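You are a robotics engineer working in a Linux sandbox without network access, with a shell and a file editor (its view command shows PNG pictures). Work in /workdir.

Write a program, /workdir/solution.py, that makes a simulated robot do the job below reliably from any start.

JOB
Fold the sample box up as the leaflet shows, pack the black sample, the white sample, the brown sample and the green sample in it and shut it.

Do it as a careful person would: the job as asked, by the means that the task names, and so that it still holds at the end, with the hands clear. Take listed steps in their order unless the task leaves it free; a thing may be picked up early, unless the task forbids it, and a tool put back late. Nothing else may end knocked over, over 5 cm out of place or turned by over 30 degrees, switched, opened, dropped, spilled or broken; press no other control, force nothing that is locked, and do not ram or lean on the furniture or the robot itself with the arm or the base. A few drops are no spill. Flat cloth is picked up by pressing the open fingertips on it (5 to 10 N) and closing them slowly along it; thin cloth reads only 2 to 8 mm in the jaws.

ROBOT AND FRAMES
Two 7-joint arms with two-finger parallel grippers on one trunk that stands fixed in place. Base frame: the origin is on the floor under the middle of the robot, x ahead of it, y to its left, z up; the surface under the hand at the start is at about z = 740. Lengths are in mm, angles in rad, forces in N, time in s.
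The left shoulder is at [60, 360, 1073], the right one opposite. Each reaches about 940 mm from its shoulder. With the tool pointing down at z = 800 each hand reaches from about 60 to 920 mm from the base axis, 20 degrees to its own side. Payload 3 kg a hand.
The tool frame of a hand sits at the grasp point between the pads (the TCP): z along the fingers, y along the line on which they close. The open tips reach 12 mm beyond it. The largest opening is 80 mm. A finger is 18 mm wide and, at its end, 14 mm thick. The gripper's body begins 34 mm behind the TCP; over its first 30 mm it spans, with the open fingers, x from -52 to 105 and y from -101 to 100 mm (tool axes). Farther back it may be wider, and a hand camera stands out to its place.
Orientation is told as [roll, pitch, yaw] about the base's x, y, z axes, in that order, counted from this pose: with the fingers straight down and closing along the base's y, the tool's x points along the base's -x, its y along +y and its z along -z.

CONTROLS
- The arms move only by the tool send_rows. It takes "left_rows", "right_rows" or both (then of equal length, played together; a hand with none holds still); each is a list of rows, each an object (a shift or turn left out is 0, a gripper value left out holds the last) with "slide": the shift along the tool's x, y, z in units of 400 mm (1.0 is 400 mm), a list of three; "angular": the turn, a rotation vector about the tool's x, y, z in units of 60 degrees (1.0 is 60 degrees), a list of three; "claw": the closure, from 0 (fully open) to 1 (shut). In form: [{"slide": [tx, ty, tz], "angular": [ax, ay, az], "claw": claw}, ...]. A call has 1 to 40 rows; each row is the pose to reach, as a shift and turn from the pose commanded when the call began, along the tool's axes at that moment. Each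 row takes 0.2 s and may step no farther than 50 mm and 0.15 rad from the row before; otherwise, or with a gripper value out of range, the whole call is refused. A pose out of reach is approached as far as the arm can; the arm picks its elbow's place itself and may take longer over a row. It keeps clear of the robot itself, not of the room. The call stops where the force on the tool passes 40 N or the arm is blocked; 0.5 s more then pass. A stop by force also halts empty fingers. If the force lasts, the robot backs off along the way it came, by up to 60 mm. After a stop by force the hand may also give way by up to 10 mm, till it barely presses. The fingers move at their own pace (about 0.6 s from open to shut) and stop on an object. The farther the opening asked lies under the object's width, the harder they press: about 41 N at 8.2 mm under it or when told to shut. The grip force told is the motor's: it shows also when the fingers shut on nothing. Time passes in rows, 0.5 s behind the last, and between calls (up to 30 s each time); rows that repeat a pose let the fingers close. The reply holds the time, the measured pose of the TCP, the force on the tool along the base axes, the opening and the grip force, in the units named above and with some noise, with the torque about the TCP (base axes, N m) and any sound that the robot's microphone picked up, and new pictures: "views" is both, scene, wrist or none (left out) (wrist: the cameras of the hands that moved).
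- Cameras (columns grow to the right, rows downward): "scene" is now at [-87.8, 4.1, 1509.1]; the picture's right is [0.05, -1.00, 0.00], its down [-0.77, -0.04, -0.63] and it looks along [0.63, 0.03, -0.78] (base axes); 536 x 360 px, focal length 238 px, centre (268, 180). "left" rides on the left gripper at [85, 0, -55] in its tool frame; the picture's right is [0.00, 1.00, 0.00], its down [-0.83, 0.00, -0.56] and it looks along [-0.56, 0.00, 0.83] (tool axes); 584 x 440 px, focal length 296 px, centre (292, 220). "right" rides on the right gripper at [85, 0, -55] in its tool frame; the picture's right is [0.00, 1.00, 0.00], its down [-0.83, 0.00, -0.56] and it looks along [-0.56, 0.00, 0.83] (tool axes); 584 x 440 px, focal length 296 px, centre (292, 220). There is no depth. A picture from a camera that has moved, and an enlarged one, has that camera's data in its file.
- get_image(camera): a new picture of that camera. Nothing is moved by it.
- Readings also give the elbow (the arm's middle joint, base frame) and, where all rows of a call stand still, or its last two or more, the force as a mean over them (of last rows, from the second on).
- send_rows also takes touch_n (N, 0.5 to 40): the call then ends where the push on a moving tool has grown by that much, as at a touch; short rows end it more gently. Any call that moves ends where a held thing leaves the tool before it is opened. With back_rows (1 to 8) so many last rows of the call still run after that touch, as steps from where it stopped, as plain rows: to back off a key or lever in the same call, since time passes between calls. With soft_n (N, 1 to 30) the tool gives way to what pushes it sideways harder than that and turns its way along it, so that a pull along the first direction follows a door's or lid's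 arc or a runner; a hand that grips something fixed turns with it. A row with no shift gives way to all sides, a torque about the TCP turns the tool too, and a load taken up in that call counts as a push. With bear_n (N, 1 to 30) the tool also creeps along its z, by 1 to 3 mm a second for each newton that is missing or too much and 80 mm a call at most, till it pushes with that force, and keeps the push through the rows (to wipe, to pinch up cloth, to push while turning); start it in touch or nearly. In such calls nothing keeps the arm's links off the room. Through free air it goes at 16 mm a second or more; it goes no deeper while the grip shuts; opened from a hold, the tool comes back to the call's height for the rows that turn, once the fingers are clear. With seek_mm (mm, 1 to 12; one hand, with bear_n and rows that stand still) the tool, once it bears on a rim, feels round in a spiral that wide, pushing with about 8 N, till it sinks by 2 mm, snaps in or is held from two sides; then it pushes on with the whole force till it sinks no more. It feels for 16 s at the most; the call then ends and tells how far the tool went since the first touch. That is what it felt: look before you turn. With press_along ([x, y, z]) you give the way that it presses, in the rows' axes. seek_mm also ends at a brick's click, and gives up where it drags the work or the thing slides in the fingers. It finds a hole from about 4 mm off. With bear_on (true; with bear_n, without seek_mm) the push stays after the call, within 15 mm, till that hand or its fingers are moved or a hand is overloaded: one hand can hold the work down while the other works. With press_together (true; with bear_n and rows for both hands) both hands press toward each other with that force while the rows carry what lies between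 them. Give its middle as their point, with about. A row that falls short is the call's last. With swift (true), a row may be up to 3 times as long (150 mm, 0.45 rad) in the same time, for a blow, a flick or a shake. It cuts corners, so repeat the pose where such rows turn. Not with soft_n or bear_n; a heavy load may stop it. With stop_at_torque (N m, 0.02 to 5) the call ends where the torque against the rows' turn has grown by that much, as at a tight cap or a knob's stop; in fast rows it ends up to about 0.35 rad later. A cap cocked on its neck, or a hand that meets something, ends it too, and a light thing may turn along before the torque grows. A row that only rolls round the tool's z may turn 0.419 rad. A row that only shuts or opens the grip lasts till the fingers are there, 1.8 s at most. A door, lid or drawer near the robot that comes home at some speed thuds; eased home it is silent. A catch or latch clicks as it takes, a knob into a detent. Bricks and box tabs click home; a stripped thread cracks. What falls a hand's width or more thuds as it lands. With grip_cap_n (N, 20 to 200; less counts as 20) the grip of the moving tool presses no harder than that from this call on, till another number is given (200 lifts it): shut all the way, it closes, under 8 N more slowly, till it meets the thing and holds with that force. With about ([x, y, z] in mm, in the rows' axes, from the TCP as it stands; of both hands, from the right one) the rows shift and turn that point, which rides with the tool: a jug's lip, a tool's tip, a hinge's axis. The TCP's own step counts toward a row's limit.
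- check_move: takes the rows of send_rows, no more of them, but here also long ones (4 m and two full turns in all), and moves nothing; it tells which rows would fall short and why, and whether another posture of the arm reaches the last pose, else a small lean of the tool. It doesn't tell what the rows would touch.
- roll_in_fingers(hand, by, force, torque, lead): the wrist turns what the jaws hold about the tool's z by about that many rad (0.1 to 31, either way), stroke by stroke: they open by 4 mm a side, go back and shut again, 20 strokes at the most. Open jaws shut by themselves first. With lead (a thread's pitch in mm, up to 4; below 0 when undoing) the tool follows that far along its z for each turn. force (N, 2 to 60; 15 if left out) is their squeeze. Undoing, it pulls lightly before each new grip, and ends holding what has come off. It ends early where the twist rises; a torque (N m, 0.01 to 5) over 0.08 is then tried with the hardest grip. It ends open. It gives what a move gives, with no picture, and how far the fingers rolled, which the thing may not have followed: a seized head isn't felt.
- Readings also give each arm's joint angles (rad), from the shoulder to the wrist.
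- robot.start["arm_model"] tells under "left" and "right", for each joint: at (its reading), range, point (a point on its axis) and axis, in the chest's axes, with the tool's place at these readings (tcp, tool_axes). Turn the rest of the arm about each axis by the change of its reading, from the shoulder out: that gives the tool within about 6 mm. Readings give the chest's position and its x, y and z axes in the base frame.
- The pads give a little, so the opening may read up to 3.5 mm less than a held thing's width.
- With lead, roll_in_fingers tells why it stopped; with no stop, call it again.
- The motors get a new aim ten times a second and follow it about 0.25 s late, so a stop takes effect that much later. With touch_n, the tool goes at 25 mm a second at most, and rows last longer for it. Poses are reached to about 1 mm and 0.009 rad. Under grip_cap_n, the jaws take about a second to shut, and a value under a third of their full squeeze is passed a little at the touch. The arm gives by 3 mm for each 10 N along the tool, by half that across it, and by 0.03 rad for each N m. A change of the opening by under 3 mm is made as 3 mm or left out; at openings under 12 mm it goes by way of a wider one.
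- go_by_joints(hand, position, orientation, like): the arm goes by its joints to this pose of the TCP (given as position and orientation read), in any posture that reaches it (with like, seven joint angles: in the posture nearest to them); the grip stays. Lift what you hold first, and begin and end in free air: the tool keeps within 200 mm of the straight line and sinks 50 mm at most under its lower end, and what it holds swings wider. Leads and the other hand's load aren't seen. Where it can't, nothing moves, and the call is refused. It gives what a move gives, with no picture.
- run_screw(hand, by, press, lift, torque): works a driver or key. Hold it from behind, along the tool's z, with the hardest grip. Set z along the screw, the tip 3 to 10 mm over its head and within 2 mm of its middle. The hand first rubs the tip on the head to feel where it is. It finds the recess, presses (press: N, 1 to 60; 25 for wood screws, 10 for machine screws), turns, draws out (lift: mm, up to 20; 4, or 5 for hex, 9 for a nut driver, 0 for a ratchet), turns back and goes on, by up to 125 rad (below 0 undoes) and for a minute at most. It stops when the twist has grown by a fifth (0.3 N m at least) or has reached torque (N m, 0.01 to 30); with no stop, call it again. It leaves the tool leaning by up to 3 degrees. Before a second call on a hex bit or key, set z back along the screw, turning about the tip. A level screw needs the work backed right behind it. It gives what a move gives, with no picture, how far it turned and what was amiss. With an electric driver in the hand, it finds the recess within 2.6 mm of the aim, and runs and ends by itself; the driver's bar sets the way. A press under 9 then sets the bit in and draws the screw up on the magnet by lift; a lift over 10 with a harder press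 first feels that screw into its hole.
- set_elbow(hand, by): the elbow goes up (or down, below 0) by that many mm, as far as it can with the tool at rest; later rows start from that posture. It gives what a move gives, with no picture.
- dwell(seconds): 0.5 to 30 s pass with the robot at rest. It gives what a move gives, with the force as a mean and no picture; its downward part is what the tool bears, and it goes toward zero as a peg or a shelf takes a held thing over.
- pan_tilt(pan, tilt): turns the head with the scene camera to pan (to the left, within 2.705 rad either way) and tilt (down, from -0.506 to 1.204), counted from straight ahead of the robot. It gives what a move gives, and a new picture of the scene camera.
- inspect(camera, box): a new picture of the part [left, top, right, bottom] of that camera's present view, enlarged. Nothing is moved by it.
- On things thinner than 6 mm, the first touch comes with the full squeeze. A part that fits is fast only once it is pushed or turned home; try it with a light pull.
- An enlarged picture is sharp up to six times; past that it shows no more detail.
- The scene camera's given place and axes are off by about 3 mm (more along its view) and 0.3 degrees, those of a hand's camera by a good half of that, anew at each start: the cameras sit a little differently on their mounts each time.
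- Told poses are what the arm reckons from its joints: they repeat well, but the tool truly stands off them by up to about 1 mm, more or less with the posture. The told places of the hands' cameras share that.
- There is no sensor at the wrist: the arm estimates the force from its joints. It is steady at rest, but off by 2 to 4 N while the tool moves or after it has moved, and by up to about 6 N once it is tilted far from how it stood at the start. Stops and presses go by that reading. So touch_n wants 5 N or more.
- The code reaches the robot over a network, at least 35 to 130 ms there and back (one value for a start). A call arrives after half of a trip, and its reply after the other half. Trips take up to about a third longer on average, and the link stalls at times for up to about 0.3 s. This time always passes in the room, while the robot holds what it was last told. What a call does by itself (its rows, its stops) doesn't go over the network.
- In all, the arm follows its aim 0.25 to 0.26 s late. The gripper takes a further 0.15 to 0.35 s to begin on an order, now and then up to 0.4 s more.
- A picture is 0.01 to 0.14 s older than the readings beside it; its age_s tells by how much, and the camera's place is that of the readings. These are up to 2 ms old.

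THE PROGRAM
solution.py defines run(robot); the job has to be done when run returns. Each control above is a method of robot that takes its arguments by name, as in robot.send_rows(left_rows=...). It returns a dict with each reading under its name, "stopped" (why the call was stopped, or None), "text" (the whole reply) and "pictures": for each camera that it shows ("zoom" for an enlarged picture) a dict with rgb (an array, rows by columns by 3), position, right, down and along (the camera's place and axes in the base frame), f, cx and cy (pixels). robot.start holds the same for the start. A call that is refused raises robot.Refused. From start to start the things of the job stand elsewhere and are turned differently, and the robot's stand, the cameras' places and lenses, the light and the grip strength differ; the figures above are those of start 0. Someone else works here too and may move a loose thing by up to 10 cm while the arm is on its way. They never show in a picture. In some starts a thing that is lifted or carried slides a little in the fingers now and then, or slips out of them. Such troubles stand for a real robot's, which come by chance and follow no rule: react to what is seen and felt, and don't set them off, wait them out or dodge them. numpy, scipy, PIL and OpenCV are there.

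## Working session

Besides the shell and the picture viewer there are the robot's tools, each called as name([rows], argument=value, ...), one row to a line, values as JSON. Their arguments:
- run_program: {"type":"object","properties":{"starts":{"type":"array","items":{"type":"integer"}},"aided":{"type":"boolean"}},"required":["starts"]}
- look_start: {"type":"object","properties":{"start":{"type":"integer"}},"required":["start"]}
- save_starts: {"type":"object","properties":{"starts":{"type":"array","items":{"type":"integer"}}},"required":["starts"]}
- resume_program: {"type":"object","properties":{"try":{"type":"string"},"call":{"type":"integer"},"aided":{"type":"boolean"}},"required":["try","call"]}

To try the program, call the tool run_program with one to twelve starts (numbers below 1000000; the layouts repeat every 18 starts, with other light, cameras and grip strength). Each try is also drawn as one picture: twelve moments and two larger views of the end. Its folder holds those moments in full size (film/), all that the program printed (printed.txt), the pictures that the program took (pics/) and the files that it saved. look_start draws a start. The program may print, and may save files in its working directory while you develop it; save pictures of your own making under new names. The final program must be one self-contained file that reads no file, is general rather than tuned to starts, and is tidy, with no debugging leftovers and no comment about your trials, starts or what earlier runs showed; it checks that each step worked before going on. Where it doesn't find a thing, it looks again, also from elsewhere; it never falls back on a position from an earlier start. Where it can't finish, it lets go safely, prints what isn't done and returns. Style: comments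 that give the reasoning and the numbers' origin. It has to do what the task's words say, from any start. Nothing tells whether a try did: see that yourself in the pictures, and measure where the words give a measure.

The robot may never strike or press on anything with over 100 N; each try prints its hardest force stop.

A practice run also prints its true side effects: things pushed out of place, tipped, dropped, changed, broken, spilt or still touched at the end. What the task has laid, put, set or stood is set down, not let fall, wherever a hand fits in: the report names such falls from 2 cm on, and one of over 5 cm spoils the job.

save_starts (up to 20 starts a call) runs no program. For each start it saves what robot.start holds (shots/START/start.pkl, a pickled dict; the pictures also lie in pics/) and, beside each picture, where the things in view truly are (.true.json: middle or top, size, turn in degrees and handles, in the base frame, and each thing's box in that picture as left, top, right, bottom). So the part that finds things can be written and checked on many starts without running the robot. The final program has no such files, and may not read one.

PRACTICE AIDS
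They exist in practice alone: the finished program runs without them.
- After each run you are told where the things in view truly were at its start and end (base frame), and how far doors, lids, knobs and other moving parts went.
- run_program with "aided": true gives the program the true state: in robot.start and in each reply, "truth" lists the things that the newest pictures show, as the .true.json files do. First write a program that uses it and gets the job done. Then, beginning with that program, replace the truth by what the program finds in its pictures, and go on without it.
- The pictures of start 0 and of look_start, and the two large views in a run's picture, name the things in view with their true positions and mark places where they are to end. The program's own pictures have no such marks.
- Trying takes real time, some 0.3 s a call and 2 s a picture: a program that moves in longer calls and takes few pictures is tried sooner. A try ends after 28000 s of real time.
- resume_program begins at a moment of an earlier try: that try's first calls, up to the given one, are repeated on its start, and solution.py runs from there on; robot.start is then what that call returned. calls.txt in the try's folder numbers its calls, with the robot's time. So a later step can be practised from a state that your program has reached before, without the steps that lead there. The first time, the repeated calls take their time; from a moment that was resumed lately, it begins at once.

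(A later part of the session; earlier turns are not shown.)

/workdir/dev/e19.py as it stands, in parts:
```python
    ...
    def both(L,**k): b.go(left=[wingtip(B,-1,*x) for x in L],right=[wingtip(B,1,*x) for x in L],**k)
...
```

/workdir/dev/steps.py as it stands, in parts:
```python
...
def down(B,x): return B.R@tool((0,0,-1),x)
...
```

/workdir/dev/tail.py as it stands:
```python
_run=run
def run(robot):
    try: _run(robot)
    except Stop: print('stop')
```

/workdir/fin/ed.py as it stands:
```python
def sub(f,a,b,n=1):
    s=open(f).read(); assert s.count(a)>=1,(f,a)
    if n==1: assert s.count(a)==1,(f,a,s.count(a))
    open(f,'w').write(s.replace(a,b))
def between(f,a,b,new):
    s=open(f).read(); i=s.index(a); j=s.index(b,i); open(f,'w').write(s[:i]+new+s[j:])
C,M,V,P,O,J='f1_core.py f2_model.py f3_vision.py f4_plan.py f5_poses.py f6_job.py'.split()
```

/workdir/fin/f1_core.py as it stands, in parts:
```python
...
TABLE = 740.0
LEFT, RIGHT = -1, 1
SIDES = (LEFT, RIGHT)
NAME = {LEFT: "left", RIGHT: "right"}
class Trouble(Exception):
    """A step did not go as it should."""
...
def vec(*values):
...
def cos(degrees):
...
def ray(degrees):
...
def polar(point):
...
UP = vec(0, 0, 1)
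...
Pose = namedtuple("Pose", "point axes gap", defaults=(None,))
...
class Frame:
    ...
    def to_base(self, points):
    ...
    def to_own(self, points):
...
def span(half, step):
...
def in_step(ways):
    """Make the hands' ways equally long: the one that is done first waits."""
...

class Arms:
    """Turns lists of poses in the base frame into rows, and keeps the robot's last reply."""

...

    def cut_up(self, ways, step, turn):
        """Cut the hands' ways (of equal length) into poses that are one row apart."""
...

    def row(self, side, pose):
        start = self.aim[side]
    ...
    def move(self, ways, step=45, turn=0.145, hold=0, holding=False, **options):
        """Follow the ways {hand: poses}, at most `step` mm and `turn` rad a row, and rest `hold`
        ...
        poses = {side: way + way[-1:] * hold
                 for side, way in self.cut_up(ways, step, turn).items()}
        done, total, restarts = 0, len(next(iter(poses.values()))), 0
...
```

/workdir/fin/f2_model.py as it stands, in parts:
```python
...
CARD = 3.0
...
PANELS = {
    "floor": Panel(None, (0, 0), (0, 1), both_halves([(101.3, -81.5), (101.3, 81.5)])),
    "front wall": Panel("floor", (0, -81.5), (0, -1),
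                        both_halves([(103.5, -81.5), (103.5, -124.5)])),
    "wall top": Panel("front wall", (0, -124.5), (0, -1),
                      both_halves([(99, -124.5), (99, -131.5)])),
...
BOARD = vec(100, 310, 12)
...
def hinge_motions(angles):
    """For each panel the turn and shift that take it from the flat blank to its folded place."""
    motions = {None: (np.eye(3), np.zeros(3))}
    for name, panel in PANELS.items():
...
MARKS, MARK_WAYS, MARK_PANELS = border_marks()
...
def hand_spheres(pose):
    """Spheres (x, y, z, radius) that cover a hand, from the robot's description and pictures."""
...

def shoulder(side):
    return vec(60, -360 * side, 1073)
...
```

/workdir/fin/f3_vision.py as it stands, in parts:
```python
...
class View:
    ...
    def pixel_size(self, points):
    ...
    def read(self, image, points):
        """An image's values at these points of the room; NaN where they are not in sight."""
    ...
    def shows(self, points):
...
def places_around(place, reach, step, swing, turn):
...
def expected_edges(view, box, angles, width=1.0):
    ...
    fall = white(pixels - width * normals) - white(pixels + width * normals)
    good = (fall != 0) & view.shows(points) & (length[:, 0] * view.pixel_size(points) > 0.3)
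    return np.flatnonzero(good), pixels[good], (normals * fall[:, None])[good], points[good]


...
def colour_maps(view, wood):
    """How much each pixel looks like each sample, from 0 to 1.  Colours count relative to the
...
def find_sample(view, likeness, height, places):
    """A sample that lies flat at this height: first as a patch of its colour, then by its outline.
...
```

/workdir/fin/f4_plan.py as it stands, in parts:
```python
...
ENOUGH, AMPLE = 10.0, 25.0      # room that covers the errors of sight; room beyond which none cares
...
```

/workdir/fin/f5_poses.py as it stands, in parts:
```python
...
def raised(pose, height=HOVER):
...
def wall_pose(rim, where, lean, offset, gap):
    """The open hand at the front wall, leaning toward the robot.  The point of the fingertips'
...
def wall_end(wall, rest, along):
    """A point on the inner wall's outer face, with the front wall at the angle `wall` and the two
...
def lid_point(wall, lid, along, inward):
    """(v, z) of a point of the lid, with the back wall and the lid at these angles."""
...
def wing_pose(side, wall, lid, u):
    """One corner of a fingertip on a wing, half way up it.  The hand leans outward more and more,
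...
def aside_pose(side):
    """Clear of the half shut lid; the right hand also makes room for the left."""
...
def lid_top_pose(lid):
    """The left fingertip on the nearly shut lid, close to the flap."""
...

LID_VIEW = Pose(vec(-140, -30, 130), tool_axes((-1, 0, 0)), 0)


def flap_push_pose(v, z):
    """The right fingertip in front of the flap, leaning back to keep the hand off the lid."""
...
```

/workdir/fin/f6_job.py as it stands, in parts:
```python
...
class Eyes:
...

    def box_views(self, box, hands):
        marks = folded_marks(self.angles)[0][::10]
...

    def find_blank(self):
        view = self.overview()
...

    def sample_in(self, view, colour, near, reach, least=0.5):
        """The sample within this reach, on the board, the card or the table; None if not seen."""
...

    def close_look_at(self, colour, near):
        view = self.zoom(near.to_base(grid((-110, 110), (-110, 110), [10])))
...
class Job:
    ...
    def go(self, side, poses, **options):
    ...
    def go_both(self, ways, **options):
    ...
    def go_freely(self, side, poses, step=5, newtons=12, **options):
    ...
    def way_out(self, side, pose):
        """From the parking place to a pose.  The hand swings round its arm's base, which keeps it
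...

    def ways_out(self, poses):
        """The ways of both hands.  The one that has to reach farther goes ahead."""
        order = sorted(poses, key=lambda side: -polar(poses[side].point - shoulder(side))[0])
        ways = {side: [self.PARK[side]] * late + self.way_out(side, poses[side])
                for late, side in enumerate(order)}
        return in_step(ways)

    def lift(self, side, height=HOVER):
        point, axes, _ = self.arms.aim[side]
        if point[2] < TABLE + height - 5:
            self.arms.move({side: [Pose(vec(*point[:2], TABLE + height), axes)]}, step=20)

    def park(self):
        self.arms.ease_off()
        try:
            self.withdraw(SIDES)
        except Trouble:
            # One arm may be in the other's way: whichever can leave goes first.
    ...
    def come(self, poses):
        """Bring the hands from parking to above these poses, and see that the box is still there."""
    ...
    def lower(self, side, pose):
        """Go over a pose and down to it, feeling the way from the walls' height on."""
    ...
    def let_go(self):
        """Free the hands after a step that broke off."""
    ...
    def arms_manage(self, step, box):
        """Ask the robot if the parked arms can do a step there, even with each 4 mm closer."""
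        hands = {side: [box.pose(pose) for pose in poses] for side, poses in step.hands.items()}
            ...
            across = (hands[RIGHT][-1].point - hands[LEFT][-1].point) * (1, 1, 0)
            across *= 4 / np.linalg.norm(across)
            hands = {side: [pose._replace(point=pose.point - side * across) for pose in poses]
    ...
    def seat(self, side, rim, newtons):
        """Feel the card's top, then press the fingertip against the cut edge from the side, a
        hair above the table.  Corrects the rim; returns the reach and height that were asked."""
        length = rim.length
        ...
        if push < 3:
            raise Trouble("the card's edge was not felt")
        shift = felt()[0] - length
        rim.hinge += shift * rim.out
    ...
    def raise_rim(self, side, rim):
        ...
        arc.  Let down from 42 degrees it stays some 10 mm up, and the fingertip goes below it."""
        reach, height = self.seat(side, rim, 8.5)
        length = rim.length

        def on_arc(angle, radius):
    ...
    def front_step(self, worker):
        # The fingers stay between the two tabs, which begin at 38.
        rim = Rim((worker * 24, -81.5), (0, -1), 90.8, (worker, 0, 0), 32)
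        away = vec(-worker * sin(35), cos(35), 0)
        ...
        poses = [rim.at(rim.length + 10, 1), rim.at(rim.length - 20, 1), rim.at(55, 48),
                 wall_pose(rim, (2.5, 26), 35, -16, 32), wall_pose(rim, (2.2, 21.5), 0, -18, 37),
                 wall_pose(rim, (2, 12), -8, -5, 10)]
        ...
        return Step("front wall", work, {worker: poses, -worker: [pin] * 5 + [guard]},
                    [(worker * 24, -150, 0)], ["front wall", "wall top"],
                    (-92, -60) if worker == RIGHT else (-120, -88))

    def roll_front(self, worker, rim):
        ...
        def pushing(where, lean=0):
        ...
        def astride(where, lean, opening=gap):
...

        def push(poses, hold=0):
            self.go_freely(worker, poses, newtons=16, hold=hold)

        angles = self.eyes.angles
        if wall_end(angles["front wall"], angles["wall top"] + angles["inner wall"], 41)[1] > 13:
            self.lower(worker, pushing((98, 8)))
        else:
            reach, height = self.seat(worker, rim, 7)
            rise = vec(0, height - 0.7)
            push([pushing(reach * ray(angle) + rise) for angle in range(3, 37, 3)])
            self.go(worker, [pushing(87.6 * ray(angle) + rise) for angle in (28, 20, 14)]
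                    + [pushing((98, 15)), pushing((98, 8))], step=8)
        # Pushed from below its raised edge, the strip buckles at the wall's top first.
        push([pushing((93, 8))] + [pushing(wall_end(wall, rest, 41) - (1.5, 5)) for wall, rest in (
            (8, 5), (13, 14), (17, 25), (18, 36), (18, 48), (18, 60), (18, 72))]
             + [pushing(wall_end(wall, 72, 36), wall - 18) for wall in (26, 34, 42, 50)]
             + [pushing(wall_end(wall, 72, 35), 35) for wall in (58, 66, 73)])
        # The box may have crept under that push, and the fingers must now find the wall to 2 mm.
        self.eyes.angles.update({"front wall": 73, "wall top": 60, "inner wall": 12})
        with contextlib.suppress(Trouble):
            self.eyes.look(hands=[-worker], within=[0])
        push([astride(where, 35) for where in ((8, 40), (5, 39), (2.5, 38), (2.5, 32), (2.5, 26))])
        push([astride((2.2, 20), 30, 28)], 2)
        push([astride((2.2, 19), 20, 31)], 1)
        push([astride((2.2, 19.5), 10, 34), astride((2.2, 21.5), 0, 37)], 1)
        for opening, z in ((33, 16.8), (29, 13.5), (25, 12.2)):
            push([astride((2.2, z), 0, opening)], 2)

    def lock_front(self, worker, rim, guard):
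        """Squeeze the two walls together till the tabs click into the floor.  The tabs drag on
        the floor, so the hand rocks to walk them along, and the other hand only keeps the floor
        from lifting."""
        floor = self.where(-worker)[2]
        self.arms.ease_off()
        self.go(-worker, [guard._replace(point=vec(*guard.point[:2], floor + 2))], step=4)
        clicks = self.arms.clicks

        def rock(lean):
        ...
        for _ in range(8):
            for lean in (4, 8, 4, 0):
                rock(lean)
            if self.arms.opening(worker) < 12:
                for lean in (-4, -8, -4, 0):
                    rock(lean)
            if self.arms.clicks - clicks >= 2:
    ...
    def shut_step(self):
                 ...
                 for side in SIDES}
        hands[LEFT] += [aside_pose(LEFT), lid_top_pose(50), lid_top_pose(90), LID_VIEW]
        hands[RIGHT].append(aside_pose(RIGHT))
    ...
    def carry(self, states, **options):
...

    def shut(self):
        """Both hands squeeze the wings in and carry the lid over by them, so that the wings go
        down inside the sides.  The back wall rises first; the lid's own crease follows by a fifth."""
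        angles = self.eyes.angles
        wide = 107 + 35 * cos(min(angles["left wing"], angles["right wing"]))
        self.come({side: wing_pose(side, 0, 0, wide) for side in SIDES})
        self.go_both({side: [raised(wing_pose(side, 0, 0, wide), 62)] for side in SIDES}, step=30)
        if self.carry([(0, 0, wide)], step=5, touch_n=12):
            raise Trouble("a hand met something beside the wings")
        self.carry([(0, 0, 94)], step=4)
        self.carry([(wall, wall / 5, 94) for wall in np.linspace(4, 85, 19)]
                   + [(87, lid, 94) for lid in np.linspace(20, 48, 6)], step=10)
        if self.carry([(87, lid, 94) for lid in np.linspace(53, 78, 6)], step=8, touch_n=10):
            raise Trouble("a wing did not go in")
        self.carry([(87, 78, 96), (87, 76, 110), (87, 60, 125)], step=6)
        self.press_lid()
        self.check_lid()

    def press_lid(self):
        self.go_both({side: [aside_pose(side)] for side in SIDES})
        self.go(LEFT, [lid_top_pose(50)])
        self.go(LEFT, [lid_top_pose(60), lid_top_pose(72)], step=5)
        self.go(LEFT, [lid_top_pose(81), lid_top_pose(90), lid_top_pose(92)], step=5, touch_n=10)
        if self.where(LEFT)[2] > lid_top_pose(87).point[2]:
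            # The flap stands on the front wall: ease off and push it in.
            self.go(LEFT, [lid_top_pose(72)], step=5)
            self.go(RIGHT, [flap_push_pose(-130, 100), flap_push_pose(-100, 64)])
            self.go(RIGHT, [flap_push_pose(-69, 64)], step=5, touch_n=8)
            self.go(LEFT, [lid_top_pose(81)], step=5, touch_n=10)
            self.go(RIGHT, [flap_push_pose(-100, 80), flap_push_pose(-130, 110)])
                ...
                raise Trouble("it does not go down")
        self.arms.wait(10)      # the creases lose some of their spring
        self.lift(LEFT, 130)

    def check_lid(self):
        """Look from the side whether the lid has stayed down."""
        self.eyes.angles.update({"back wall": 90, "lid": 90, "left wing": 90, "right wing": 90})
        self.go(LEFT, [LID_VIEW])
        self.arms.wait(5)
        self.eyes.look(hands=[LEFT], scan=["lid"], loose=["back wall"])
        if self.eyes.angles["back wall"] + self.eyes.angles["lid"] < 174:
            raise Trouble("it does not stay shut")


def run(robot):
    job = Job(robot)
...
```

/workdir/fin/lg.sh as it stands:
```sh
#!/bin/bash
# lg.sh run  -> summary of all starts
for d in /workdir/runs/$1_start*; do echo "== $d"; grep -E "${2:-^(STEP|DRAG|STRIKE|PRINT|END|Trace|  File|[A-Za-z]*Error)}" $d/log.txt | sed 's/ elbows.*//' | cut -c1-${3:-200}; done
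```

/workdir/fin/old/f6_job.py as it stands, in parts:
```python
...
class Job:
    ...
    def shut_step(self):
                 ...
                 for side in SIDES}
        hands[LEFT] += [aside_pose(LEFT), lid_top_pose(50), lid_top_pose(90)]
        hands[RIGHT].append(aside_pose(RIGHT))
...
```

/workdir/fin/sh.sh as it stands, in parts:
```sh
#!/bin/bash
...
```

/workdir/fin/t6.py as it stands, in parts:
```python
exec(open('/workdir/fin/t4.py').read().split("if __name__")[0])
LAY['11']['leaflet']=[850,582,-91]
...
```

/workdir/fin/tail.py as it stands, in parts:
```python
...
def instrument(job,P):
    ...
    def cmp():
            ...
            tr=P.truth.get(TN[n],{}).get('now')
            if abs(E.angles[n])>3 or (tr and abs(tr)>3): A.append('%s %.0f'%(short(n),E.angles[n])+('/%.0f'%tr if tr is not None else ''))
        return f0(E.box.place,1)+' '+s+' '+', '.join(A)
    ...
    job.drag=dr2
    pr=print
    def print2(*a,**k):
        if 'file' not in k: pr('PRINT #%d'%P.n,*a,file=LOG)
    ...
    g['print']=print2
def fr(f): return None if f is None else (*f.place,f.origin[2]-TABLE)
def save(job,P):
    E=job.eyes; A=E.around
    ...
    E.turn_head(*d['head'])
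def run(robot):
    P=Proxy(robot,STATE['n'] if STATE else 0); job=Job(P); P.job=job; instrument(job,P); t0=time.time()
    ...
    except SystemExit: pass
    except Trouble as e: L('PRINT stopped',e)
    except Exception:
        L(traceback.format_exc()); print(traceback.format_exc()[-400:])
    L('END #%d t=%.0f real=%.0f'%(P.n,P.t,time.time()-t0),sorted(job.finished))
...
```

```bash
cd /workdir/fin; cp f*.py old/; cat > /tmp/e.py <<'E'
import sys; sys.path.insert(0,'/workdir/fin')
from ed import *
# ---- core: cut_up as a free function
between(C,'    def cut_up(self, ways, step, turn):','    def row(self, side, pose):','')
sub(C,'''class Arms:
''','''def cut_up(starts, ways, step, turn):
    """Cut the hands' ways (of equal length) into poses at most `step` mm and `turn` rad apart."""
    poses, now = {side: [] for side in ways}, starts
    for goals in zip(*ways.values()):
        goals = dict(zip(ways, goals))
        shifts = {side: goals[side].point - now[side].point for side in ways}
        turns = {side: Rotation.from_matrix(now[side].axes.T @ goals[side].axes).as_rotvec()
                 for side in ways}
        count = max(1, *(math.ceil(max(np.linalg.norm(shifts[side]) / step,
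                                       np.linalg.norm(turns[side]) / turn) - 1e-6)
                         for side in ways))
        for side in ways:
            for share in np.arange(1, count + 1) / count:
                part = Rotation.from_rotvec(turns[side] * share).as_matrix()
                poses[side].append(Pose(now[side].point + shifts[side] * share,
                                        now[side].axes @ part, goals[side].gap))
        now = goals
    return poses


class Arms:
''')
sub(C,'self.cut_up(ways, step, turn)','cut_up(self.aim, ways, step, turn)')
sub(M,'''def shoulder(side):''','''def hands_apart(one, other):
    one, other = hand_spheres(one)[:, None], hand_spheres(other)
    return (np.linalg.norm((one - other)[..., :3], axis=-1) - (one + other)[..., 3]).min()


def shoulder(side):''')
between(J,'    def ways_out(self, poses):','    def lift(self','''    def ways_out(self, poses):
        """The ways of one hand or both.  The one that has to reach farther goes ahead, unless the
        hands then come closer on the way than they are at its end."""
        ways = {side: self.way_out(side, pose) for side, pose in poses.items()}
        if len(ways) == 1:
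            return ways
        enough = min(hands_apart(*poses.values()) - 2, AMPLE)

        def room(plan):
            rows = cut_up(self.PARK, plan, 30, 0.2)
            return min(enough, *map(hands_apart, rows[LEFT], rows[RIGHT]))

        order = sorted(ways, key=lambda side: polar(poses[side].point - shoulder(side))[0])
        return max((in_step({**ways, late: [self.PARK[late]] * wait + ways[late]})
                    for wait in (1, 2, 4) for late in order), key=room)

''')
sub(J,'even with each 4 mm closer','even with each 5 mm closer')
sub(J,'across *= 4 /','across *= 5 /')
# ---- unknown angles
sub(M,'''    """For each panel the turn and shift that take it from the flat blank to its folded place."""''',
'''    """For each panel the turn and shift that take it from the flat blank to its folded place.
    An angle of None is one that is not known."""''')
sub(V,'''    good = (fall != 0) & view.shows(points) & (length[:, 0] * view.pixel_size(points) > 0.3)
''','''    good = (fall != 0) & view.shows(points) & (length[:, 0] * view.pixel_size(points) > 0.3)
    good &= np.isin(MARK_PANELS, [name for name in PANELS if angles[name] is not None])
''')
sub('tail.py',"if abs(E.angles[n])>3 or (tr and abs(tr)>3): A.append('%s %.0f'%(short(n),E.angles[n])","a=E.angles[n] if E.angles[n] is not None else np.nan\n            if not abs(a)<=3 or (tr and abs(tr)>3): A.append('%s %.0f'%(short(n),a)")
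# ---- sample heights
between(J,'    def sample_in(self','    def close_look_at','''    def ground_under(self, points):
        """The height of what a sample would lie on there: the board, the card or the table.  Its
        middle cannot be closer to the board than half its width without lying on it."""
        on_board = np.abs(self.around.board.to_own(points)[..., :2]) < BOARD[:2] / 2 + 10
        on_card = np.abs(self.box.to_own(points)[..., :2] - (0, 98)) < (100, 180)
        on_table = self.around.edge.to_own(points)[..., 0] > 10
        return np.select([on_board.all(-1), on_card.all(-1), on_table], [BOARD[2], CARD, 0], np.nan)

    def sample_in(self, view, colour, near, reach, least=0.5):
        """The sample within this reach, or None.  One picture does not tell how high it lies, so
        a find counts only if there is something of the supposed height under it."""
        likeness = colour_maps(view, self.wood)[colour]
        places = places_around(near.place, reach, 10, 60, 60)
        grounds = self.ground_under(places * (1, 1, 0) + TABLE * UP)
        found = [find_sample(view, likeness, height, places[grounds == height])
                 for height in (BOARD[2], CARD, 0) if height in grounds]
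        found = [(sample, score) for sample, score in found if score > least
                 and self.ground_under(sample.origin) == sample.origin[2] - TABLE]
        return max(found, key=lambda one: one[1])[0] if found else None

''')
# ---- seat
sub(J,'''        hair above the table.  Corrects the rim; returns the reach and height that were asked."""''',
'''        hair above the table.  Corrects the rim; returns the reach and height that were asked, or
        None if there is no edge."""''')
sub(J,'''            raise Trouble("the card's edge was not felt")
        shift''','''            return None
        shift''')
sub(J,'''        reach, height = self.seat(side, rim, 8.5)
        length = rim.length
''','''        seated = self.seat(side, rim, 8.5)
        if not seated:
            raise Trouble("the card's edge was not felt")
        (reach, height), length = seated, rim.length
''')
sub(J,'90.8, (worker, 0, 0), 32)','90.8, (worker, 0, 0), 40)')
sub(J,'''                 wall_pose(rim, (2.5, 26), 35, -16, 32), wall_pose''','''                 wall_pose(rim, (2.5, 26), 35, -20, 40), wall_pose''')
sub(J,'''["front wall", "wall top"],
                    (-92''','''["front wall"],
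                    (-92''')
between(J,'        def push(poses, hold=0):','    def lock_front','''        def push(poses, hold=0):
            # The stiffest card resists with 28 N.
            self.go_freely(worker, poses, newtons=32, hold=hold)

        def look():
            """The box creeps a few mm under each push, and the fingers must find it to 2."""
            rim.hinge[:2] = hinge
            with contextlib.suppress(Trouble):
                self.eyes.look(hands=[-worker], within=[0])

        angles, hinge = self.eyes.angles, rim.hinge[:2].copy()
        seated = angles["front wall"] < 20 and self.seat(worker, rim, 7)
        angles.update({"wall top": None, "inner wall": None})
        if seated:
            reach, height = seated
            rise = vec(0, height - 0.7)
            push([pushing(reach * ray(angle) + rise) for angle in range(3, 37, 3)])
            self.go(worker, [pushing(87.6 * ray(angle) + rise) for angle in (28, 20, 14)]
                    + [pushing((98, 15)), pushing((98, 8))], step=8)
            angles["front wall"] = 6
            look()
        else:
            self.lower(worker, pushing((98, 8)))
        # Pushed from below its raised edge, the strip buckles at the wall's top first: the finger
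        # stays 5 to 10 under the arc about that crease, and then carries the bent strip over.
        push([pushing(where) for where in ((93, 8), (87, 9), (83, 20), (76.5, 34), (69, 44),
                                           (61, 51), (52, 55.5), (42.5, 57.5))]
             + [pushing(wall_end(wall, 72, 36), wall - 18) for wall in (26, 34, 42, 50)]
             + [pushing(wall_end(wall, 72, 35), 35) for wall in (58, 66, 73)])
        angles["front wall"] = 73
        look()
        push([astride(where, 35) for where in ((10, 38), (5, 38), (2.5, 37), (2.5, 32), (2.5, 26))])
        push([astride((2.2, z), lean, 37) for lean, z in ((30, 20), (20, 19), (10, 19.5), (0, 21.5))], 1)
        for opening, z in ((33, 16.8), (29, 13.5), (25, 12.2)):
            push([astride((2.2, z), 0, opening)], 2)

''')
sub(J,'''            for lean in (4, 8, 4, 0):
                rock(lean)
''','''            for lean in (4, 8, 4, 0):
                rock(lean)
            if self.arms.opening(worker) < 2 * CARD:
                break
''')
E
python3 /tmp/e.py; grep -n "def shut_step" f6_job.py; ./sh.sh 065 35 500 700 170 | grep -A32 "STEP.*lid"
```

```text
787:    def shut_step(self):
STEP #593 t=988 lid [left, right] room 20
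  #594 993 22  L(-138.9,229.9,89.8) F(-0,-0,-0) w0.0 R(140.3,229.7,90.5) F(1,-0,1) w0.0  
 LOOK #597 p148 share (0.81) (437.5,28.5,-75.8) err (-0.5,0.5,0.2) fw 90/89, wt 80/81, iw 99/98, flap 100/101, ls 85/90, lfe 90/90, lbe 89/87, lw 57/57, rs 87/89, rfe 90/
  #598 994 1  L(-139.5,229.6,61.6) F(-2,-0,-1) w0.0 R(139.9,229.3,62.4) F(-1,0,-1) w0.0  
  #599 996 7 {touch_n: 12} L(-139.2,230.2,31.4) F(0,1,-1) w0.0 R(139.9,229.5,31.3) F(0,-1,-0) w0.0  
  #600 999 9  L(-108.8,230.4,31.8) F(-7,0,3) w0.0 R(110.3,230.3,32.1) F(6,2,2) w0.0  
  #601 1007 40  L(-111.0,20.1,158.8) F(-5,1,-0) w0.0 R(111.0,19.9,158.4) F(4,1,3) w0.0  
  #602 1010 10  L(-110.7,-24.1,121.6) F(-4,1,0) w0.0 R(110.5,-24.3,121.6) F(3,1,0) w0.0  
  #603 1013 12 {touch_n: 10} L(-111.0,-46.2,63.3) F(-4,-0,-1) w0.0 R(110.1,-46.5,63.0) F(4,2,-0) w0.0  
  #604 1016 11  L(-141.1,-36.6,99.3) F(-1,1,-2) w0.0 R(141.3,-37.6,98.6) F(-0,0,-1) w0.0  
  #605 1017 3  L(-140.2,-0.6,170.4) F(-0,-2,-1) w0.0 R(220.3,-0.9,170.0) F(0,1,0) w0.0  
  #606 1018 4  L(-54.8,-6.1,144.2) F(-1,1,-1) w0.0  
  #607 1021 11  L(-55.4,-32.6,99.1) F(-1,0,1) w0.0  
  #608 1024 11 {touch_n: 10} L(-55.5,-39.4,53.9) F(-3,-0,3) w0.0  
  #609 1034 dwell  {seconds: 10} L(-55.5,-39.4,53.5) F(-1,0,1) w0.0 R(220.3,-1.1,170.3) F(0,1,0) w0.0  
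  #610 1036 4  L(-55.4,-39.4,129.5) F(-1,-0,-2) w0.0  
  #611 1037 2  L(-139.7,-30.2,130.4) F(-0,-0,-1) w0.0  
  #612 1042 dwell  {seconds: 5} L(-139.6,-30.2,130.4) F(-1,-1,-0) w0.0 R(220.2,-1.0,170.2) F(0,0,-2) w0.0  
 LOOK #614 p150 share (0.80) (436.7,28.2,-76.1) err (0.7,1.2,-0.1) fw 90/89, wt 80/81, iw 99/98, bw 89/0, lid 89/92, flap 100/101, ls 85/90, lfe 90/90, lbe 89/90, lw 90/8
  #615 1048 16  L(-525.2,92.2,189.5) F(-0,-0,-0) w0.0 R(561.8,-178.6,189.6) F(0,1,-2) w0.0  
  #616 1048 go_by  {hand: left} L(-525.1,92.1,190.0) F(-1,-0,-1) w0.0 R(561.6,-178.4,189.6) F(0,1,-1) w0.0  
  #617 1050 go_by  {hand: right} L(-524.9,92.6,190.2) F(-2,-0,-1) w0.0 R(562.3,-177.1,190.0) F(-1,-1,-0) w0.0  
END #617 t=1050 real=1129 [black sample, brown sample, flap, front wall, green sample, left ears, left side, left wing, lid, right ears, right side, right wing, white sam
```

```bash
cd /workdir/fin; cat > /tmp/e.py <<'E'
import sys; sys.path.insert(0,'/workdir/fin')
from ed import *
between(O,'LID_VIEW = ','def flap_push_pose','')
sub(J,', lid_top_pose(90), LID_VIEW]',', lid_top_pose(90)]')
between(J,'    def shut(self):','    def press_lid(self):','''    def shut(self):
        angles = self.eyes.angles
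        # After a try that failed, the wings may be in already.
        if angles["back wall"] + angles["lid"] < 160:
            self.swing_lid(angles["back wall"], angles["lid"])
        else:
            self.come({side: aside_pose(side) for side in SIDES})
        self.press_lid()
        self.check_lid()

    def swing_lid(self, wall, lid):
        """Both hands squeeze the wings in and carry the lid over by them, so that the wings go
        down inside the sides.  The back wall rises first; the lid's own crease follows by a fifth."""
        wide = 107 + 35 * cos(min(self.eyes.angles[f"{NAME[side]} wing"] for side in SIDES))
        beside = {side: wing_pose(side, wall, lid, wide) for side in SIDES}
        self.come(beside)
        self.go_both({side: [raised(pose, 62)] for side, pose in beside.items()}, step=30)
        if self.carry([(wall, lid, wide)], step=5, touch_n=12):
            raise Trouble("a hand met something beside the wings")
        self.carry([(wall, lid, 94)], step=4)
        upright, over = (85, max(lid, 17), 94), (87, max(lid, 48), 94)
        self.carry([*np.linspace((wall, lid, 94), upright, 20)[1:], *np.linspace(upright, over, 7)[1:]],
                   step=10)
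        if self.carry(np.linspace(over, (87, 78, 94), 7)[1:], step=8, touch_n=10):
            raise Trouble("a wing did not go in")
        self.carry([(87, 78, 96), (87, 76, 110), (87, 60, 125)], step=6)
        self.go_both({side: [aside_pose(side)] for side in SIDES})

''')
sub(J,'''    def press_lid(self):
        self.go_both({side: [aside_pose(side)] for side in SIDES})
''','''    def press_lid(self):
''')
between(J,'        self.arms.wait(10)      # the creases','def run(robot):','''        self.arms.wait(10)      # the creases lose some of their spring

    def check_lid(self):
        """The finger has felt the lid down.  It has stayed so if its print does not move."""
        held, = self.eyes.box_views(self.eyes.box)
        self.lift(LEFT, 130)
        self.arms.wait(5)
        free, = self.eyes.box_views(self.eyes.box)
        pattern = self.eyes.lid_print(held, 90)
        if max(range(92, 60, -1), key=lambda lid: np.vdot(pattern, self.eyes.lid_print(free, lid))) < 85:
            raise Trouble("it does not stay shut")


''')
sub(J,'def box_views(self, box, hands):','def box_views(self, box, hands=()):')
sub(J,'''    def find_blank(self):''','''    def lid_print(self, view, lid):
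        """The fine pattern of the print on the lid's front half, were the lid at this angle."""
        points = [(u, *lid_point(90, lid, along, -CARD / 2))
                  for along in range(70, 150) for u in span(90, 2)]
        light = view.read(view.logs[..., 1], self.box.to_base(points)).reshape(80, -1)
        return np.nan_to_num(light[2:] - light[:-2])

    def find_blank(self):''')
sub('tail.py','''    pr=print
''','''    lp=E.lid_print; pat={}
    def lp2(v,lid):
        r=lp(v,lid)
        if 'v' not in pat or (lid==90 and pat.get('last')==61): pat.update(v=r,s={})
        else:
            pat['s'][lid]=np.vdot(pat['v'],r)/(np.vdot(pat['v'],pat['v'])+1e-9)
            if lid==61: L('LID',{k:round(float(x),2) for k,x in sorted(pat['s'].items(),key=lambda q:-q[1])[:4]},'seen %.2f'%(pat['v']!=0).mean())
        pat['last']=lid
        return r
    E.lid_print=lp2
    pr=print
''')
sub('tail.py',"    except Trouble as e: L('PRINT stopped',e)\n","    except Trouble as e:\n        L('PRINT stopped',e); job.let_go(); job.park()\n")
sub('lg.sh','STEP|DRAG','STEP|LID|DRAG')
E
python3 /tmp/e.py; ./mk.py until=flap state=/workdir/runs/065_start25/state_205.json; ls ../runs/065_start25/state* ../runs/065_start27/state* ../runs/065_start23/state*| tr '\n' ' '; python3 t6.py 7 2>&1 | tail -12
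```

```text
1969 lines
../runs/065_start23/state_127.json ../runs/065_start23/state_170.json ../runs/065_start23/state_228.json ../runs/065_start23/state_23.json ../runs/065_start23/state_276.json ../runs/065_start23/state_303.json ../runs/065_start23/state_330.json ../runs/065_start23/state_356.json ../runs/065_start23/state_384.json ../runs/065_start23/state_56.json ../runs/065_start23/state_88.json ../runs/065_start25/state_129.json ../runs/065_start25/state_161.json ../runs/065_start25/state_205.json ../runs/065_start25/state_233.json ../runs/065_start25/state_24.json ../runs/065_start25/state_257.json ../runs/065_start25/state_296.json ../runs/065_start25/state_333.json ../runs/065_start25/state_403.json ../runs/065_start25/state_452.json ../runs/065_start25/state_480.json ../runs/065_start25/state_510.json ../runs/065_start25/state_562.json ../runs/065_start25/state_58.json ../runs/065_start25/state_609.json ../runs/065_start25/state_635.json ../runs/065_start25/state_684.json ../runs/065_start25/state_727.json ../runs/065_start25/state_91.json ../runs/065_start27/state_126.json ../runs/065_start27/state_177.json ../runs/065_start27/state_209.json ../runs/065_start27/state_24.json ../runs/065_start27/state_248.json ../runs/065_start27/state_293.json ../runs/065_start27/state_348.json ../runs/065_start27/state_413.json ../runs/065_start27/state_432.json ../runs/065_start27/state_451.json ../runs/065_start27/state_470.json ../runs/065_start27/state_483.json ../runs/065_start27/state_497.json ../runs/065_start27/state_510.json ../runs/065_start27/state_524.json ../runs/065_start27/state_55.json ../runs/065_start27/state_89.json 7 [602.0, 211.0, -92.0] l=l-15; r=r-45; right ears: l@-104,10 ->[562 171 -92] n7 r9; f=l-216; flap: l@-104,10 ->[ 442  271 -110] n16 r7; f=l336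; black sample: l@-104,10 ->[512 171 -98] n13 r5 6s
```

resume_program(try="065_start25", call=205, aided=true)

```text
start 25: the program ran to its end; ended at 513 s after 71 calls; force stops 0; side effects: none; picture: runs/067_start25/film.png
truly, at the start (base frame, mm): sample box middle [602.0, 211.0, 741.0], turned -92.0 degrees; sample middle [648.0, -4.0, 762.0], turned 128.0 degrees; sample box inside top [604.0, 211.0, 743.0], turned -92.0 degrees; sample middle [584.0, -49.0, 762.0], turned 121.0 degrees; sample middle [520.0, -93.0, 762.0], turned 123.0 degrees; sample middle [456.0, -138.0, 762.0], turned 130.0 degrees; sample box front wall middle [499.0, 214.0, 741.0], turned to -0.0 degrees (shut 90.0, open 0.0); sample box wall top middle [474.0, 215.0, 741.0], turned to -0.0 degrees (shut 90.0, open 0.0); sample box inner wall middle [450.0, 216.0, 741.0], turned to 0.0 degrees (shut 90.0, open 0.0); sample board middle [552.0, -71.0, 746.0], turned 125.0 degrees; sample box left front ear middle [501.0, 337.0, 741.0], turned to -0.0 degrees (shut 90.0, open 0.0); sample box left side middle [606.0, 334.0, 741.0], turned to 0.0 degrees (shut 90.0, open 0.0); sample box right front ear middle [493.0, 91.0, 741.0], turned to -0.0 degrees (shut 90.0, open 0.0); sample box right side middle [598.0, 88.0, 741.0], turned to 0.0 degrees (shut 90.0, open 0.0); sample box back wall middle [705.0, 207.0, 741.0], turned to -0.0 degrees (shut 90.0, open 0.0); sample box left back ear middle [709.0, 330.0, 741.0], turned to 0.0 degrees (shut 90.0, open 0.0)
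truly, at the end (base frame, mm): sample box middle [428.0, 232.0, 742.0], turned -93.0 degrees; sample middle [648.0, -4.0, 762.0], turned 128.0 degrees; sample box inside top [429.0, 232.0, 743.0], turned -93.0 degrees; sample middle [584.0, -49.0, 762.0], turned 121.0 degrees; sample middle [520.0, -93.0, 762.0], turned 123.0 degrees; sample middle [456.0, -138.0, 762.0], turned 130.0 degrees; sample box left side middle [433.0, 333.0, 763.0], turned to 89.7 degrees (shut 90.0, open 0.0); sample box left front ear middle [353.0, 310.0, 763.0], turned to 89.6 degrees (shut 90.0, open 0.0); sample box left back ear middle [511.0, 305.0, 763.0], turned to 86.4 degrees (shut 90.0, open 0.0); sample box wall top middle [349.0, 236.0, 785.0], turned to 79.1 degrees (shut 90.0, open 0.0); sample box inner wall middle [353.0, 236.0, 765.0], turned to 99.7 degrees (shut 90.0, open 0.0); sample box front wall middle [346.0, 236.0, 763.0], turned to 89.4 degrees (shut 90.0, open 0.0); sample box left lid wing middle [637.0, 334.0, 742.0], turned to 0.0 degrees (shut 90.0, open 0.0); sample box back wall middle [531.0, 226.0, 742.0], turned to -0.0 degrees (shut 90.0, open 0.0); box leaflet middle [812.0, 616.0, 873.0], turned -88.0 degrees
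truly, parts that move: sample box front wall turns from 90 (shut) to 0 (open) degrees: -0 at the start, -0 to 91.1 on the way, 89.4 at the end; sample box wall top turns from 90 (shut) to 0 (open) degrees: -0 at the start, -0 to 98.4 on the way, 79.1 at the end; sample box inner wall turns from 90 (shut) to 0 (open) degrees: 0 at the start, 0 to 109.7 on the way, 99.7 at the end; sample box left front ear turns from 90 (shut) to 0 (open) degrees: -0 at the start, -0 to 99.6 on the way, 89.6 at the end; sample box left side turns from 90 (shut) to 0 (open) degrees: 0 at the start, 0 to 90.6 on the way, 89.7 at the end; sample box right front ear turns from 90 (shut) to 0 (open) degrees: -0 at the start, -0 to 99.9 on the way, 89.5 at the end; sample box right side turns from 90 (shut) to 0 (open) degrees: 0 at the start, 0 to 90.6 on the way, 88.6 at the end; sample box back wall turns from 90 (shut) to 0 (open) degrees: -0 at the start, -0.1 to 0.1 on the way, -0 at the end
```

```bash
cd /workdir/fin; ./sh.sh 067 25 218 262 150; ./mk.py until=flap state=/workdir/runs/065_start27/state_177.json
```

```text
  #218 417 7 {bear_n: 28, bear_on: True} L(-58.3,41.5,14.9) F(-5,-6,27) w0.0  
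  #219 418 3  R(24.3,-189.2,60.9) F(1,-1,4) w39.9 pin26  
  #220 421 9 {touch_n: 12} R(25.2,-188.4,17.6) F(1,-2,1) w39.9 pin27  
  #221 423 6  R(24.9,-188.2,14.9) F(2,-3,11) w39.5 pin26  
  #222 425 6  R(24.7,-216.5,12.1) F(-0,-3,4) w39.9 pin29  
  #223 426 1  R(25.1,-213.7,12.4) F(1,-2,1) w39.9 pin29  
  #224 426 1  R(24.9,-210.6,12.7) F(2,-1,0) w39.9 pin29  
  #225 428 3  R(24.5,-206.9,12.7) F(3,-4,2) w39.5 pin28  
  #226 428 2  R(24.6,-206.7,12.7) F(3,-5,2) w39.5 pin29  
  #227 430 2  R(24.5,-206.4,12.8) F(4,-7,4) w38.8 pin28  
  #228 432 12 {touch_n: 32} R(25.1,-189.4,62.5) F(3,-9,3) w38.8 pin28  
  #229 435 9  R(25.0,-215.3,18.2) F(0,-1,2) w39.9 pin28  
 LOOK #231 p9 share (0.84) (574.7,191.4,-81.4) err (1.7,-1.6,-0.4) fw 6/7, wt nan/1, iw nan/1, ls 84/85, lfe 87/86, lbe 88/87, rs 82/83, rfe 89/89, rb
  #232 443 38 {touch_n: 32} R(23.7,-98.6,59.4) F(-3,-3,7) w40.2 pin28  
 LOOK #234 p11 share (0.94) (575.7,191.5,-81.2) err (1.7,-1.5,-0.2) fw 6/74, wt nan/59, iw nan/10, ls 84/84, lfe 87/87, lbe 88/87, rs 82/83, rfe 89/89
  #235 446 9 {touch_n: 32} R(24.3,-76.0,49.3) F(0,0,8) w40.6 pin28  
  #236 448 9 {touch_n: 32} R(24.3,-66.4,34.3) F(0,-3,5) w37.1 pin27  
  #237 450 4 {touch_n: 32} R(24.2,-69.3,32.3) F(2,-5,12) w31.1 pin27  
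  #238 451 3 {touch_n: 32} R(23.6,-70.4,28.8) F(-1,2,2) w28.7 pin28 STOP row 3 (right hand): the held thing left the tool
  #239 452 1 {touch_n: 32} R(23.6,-70.3,28.7) F(3,-4,10) w28.7 pin27  
  #240 454 3 {touch_n: 32} R(23.6,-73.6,27.3) F(1,-2,3) w22.0 pin29 STOP row 3 (right hand): the held thing left the tool
  #241 455 1 {touch_n: 32} R(23.3,-72.5,26.1) F(0,-9,7) w22.8 pin29  
  #242 457 4  L(-59.0,37.6,25.6) F(-1,1,1) w0.0  
  #243 458 3  L(-57.8,42.3,17.1) F(1,1,-1) w0.0  
  #244 460 2 {grip_cap_n: 200} R(23.8,-71.3,24.9) F(0,-1,3) w18.5  
  #245 461 2 {grip_cap_n: 200} R(24.0,-75.7,24.8) F(1,-1,1) w13.6  
  #246 462 2 {grip_cap_n: 200} R(23.8,-77.1,25.1) F(0,0,4) w13.3  
  #247 464 2 {grip_cap_n: 200} R(23.6,-77.0,25.3) F(-0,-2,5) w9.1  
  #248 465 2 {grip_cap_n: 200} R(23.6,-76.5,25.0) F(2,-2,6) w9.4  
  #249 466 2 {grip_cap_n: 200} R(23.7,-75.8,24.5) F(-2,-2,7) w10.8  heard: click, click
  #250 467 2 {grip_cap_n: 200} R(24.3,-76.0,24.4) F(2,-2,4) w9.8  
  #251 468 2 {grip_cap_n: 200} R(24.0,-77.5,24.3) F(1,-1,4) w9.4  
  #252 470 4  R(24.2,-77.7,23.5) F(1,-1,1) w30.4  
  #253 471 5  R(24.2,-77.4,109.3) F(2,1,0) w30.4  
 LOOK #255 p13 share (0.90) (579.5,190.3,-81.3) err (2.5,-1.7,-0.3) fw 88/89, wt 80/79, iw 99/100, ls 87/89, lfe 90/90, lbe 88/86, rs 83/89, rfe 90/90
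  #256 473 4  L(-60.1,38.5,89.6) F(-1,1,-2) w0.0  
  #257 481 26  L(-392.1,-120.7,190.1) F(-1,-1,0) w0.0 R(714.2,-288.9,191.1) F(-1,-1,1) w0.0  
  #258 484 go_by  {hand: right} L(-392.1,-120.8,190.1) F(-2,1,1) w0.0 R(714.9,-290.5,190.2) F(0,0,-1) w0.0  
 LOOK #259 p14 share (0.84) (578.4,190.4,-81.4) err (1.4,-1.6,-0.4) fw 88/89, wt 80/79, iw 99/100, ls 87/89, lfe 90/90, lbe 88/86, rs 83/89, rfe 90/90
 AROUND p16 leaflet (815,612,-87) (812,616,-88) board (553,-73,124) edge (385,100,0) samples bl(648,-6,127) wh(585,-51,120) br(521,-96,123) gr(458,-14
STRIKE #262 flap [left, right] (448,270,-111)
1969 lines
```

resume_program(try="065_start27", call=177, aided=true)

```text
start 27: the program ran to its end; ended at 464 s after 81 calls; force stops 0; side effects: none; picture: runs/068_start27/film.png
truly, at the start (base frame, mm): sample box middle [543.0, 128.0, 741.0], turned -74.0 degrees; sample middle [562.0, -82.0, 762.0], turned -112.0 degrees; sample box inside top [545.0, 129.0, 743.0], turned -74.0 degrees; sample middle [633.0, -116.0, 762.0], turned -119.0 degrees; sample middle [703.0, -150.0, 762.0], turned -117.0 degrees; sample middle [774.0, -183.0, 762.0], turned -110.0 degrees; sample box left back ear middle [609.0, 275.0, 741.0], turned to 0.0 degrees (shut 90.0, open 0.0); sample box back wall middle [643.0, 157.0, 741.0], turned to -0.0 degrees (shut 90.0, open 0.0); sample box left side middle [510.0, 247.0, 741.0], turned to 0.0 degrees (shut 90.0, open 0.0); sample box left lid wing middle [709.0, 293.0, 741.0], turned to 0.0 degrees (shut 90.0, open 0.0); sample box right front ear middle [476.0, -19.0, 741.0], turned to -0.0 degrees (shut 90.0, open 0.0); sample box lid middle [737.0, 183.0, 741.0], turned to 0.0 degrees (shut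 90.0, open 0.0); sample board middle [668.0, -133.0, 746.0], turned -115.0 degrees; sample box left front ear middle [409.0, 218.0, 741.0], turned to -0.0 degrees (shut 90.0, open 0.0); sample box right side middle [577.0, 10.0, 741.0], turned to 0.0 degrees (shut 90.0, open 0.0); sample box front wall middle [444.0, 100.0, 741.0], turned to -0.0 degrees (shut 90.0, open 0.0)
truly, at the end (base frame, mm): sample box middle [450.0, 42.0, 742.0], turned -70.0 degrees; sample middle [559.0, -94.0, 762.0], turned -110.0 degrees; sample box inside top [452.0, 43.0, 743.0], turned -70.0 degrees; sample middle [631.0, -125.0, 762.0], turned -117.0 degrees; sample middle [703.0, -155.0, 762.0], turned -115.0 degrees; sample middle [775.0, -186.0, 762.0], turned -108.0 degrees; box leaflet middle [749.0, 543.0, 873.0], turned -101.0 degrees; sample box left lid wing middle [605.0, 218.0, 742.0], turned to 0.0 degrees (shut 90.0, open 0.0)
truly, parts that move: sample box left back ear turns from 90 (shut) to 0 (open) degrees: 0 at the start, -14.3 to 149.3 on the way, 87.9 at the end; sample box back wall turns from 90 (shut) to 0 (open) degrees: -0 at the start, -0.9 to 0.5 on the way, -0 at the end; sample box left side turns from 90 (shut) to 0 (open) degrees: 0 at the start, 0 to 141.2 on the way, 89.8 at the end; sample box left lid wing turns from 90 (shut) to 0 (open) degrees: 0 at the start, 0 to 0 on the way, 0 at the end; sample box right front ear turns from 90 (shut) to 0 (open) degrees: -0 at the start, -18.4 to 148.9 on the way, 89.5 at the end; sample box lid turns from 90 (shut) to 0 (open) degrees: 0 at the start, 0 to 0 on the way, -0 at the end; sample box left front ear turns from 90 (shut) to 0 (open) degrees: -0 at the start, -14.3 to 143.6 on the way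, 89.5 at the end; sample box right side turns from 90 (shut) to 0 (open) degrees: 0 at the start, 0 to 142.5 on the way, 88.7 at the end
```

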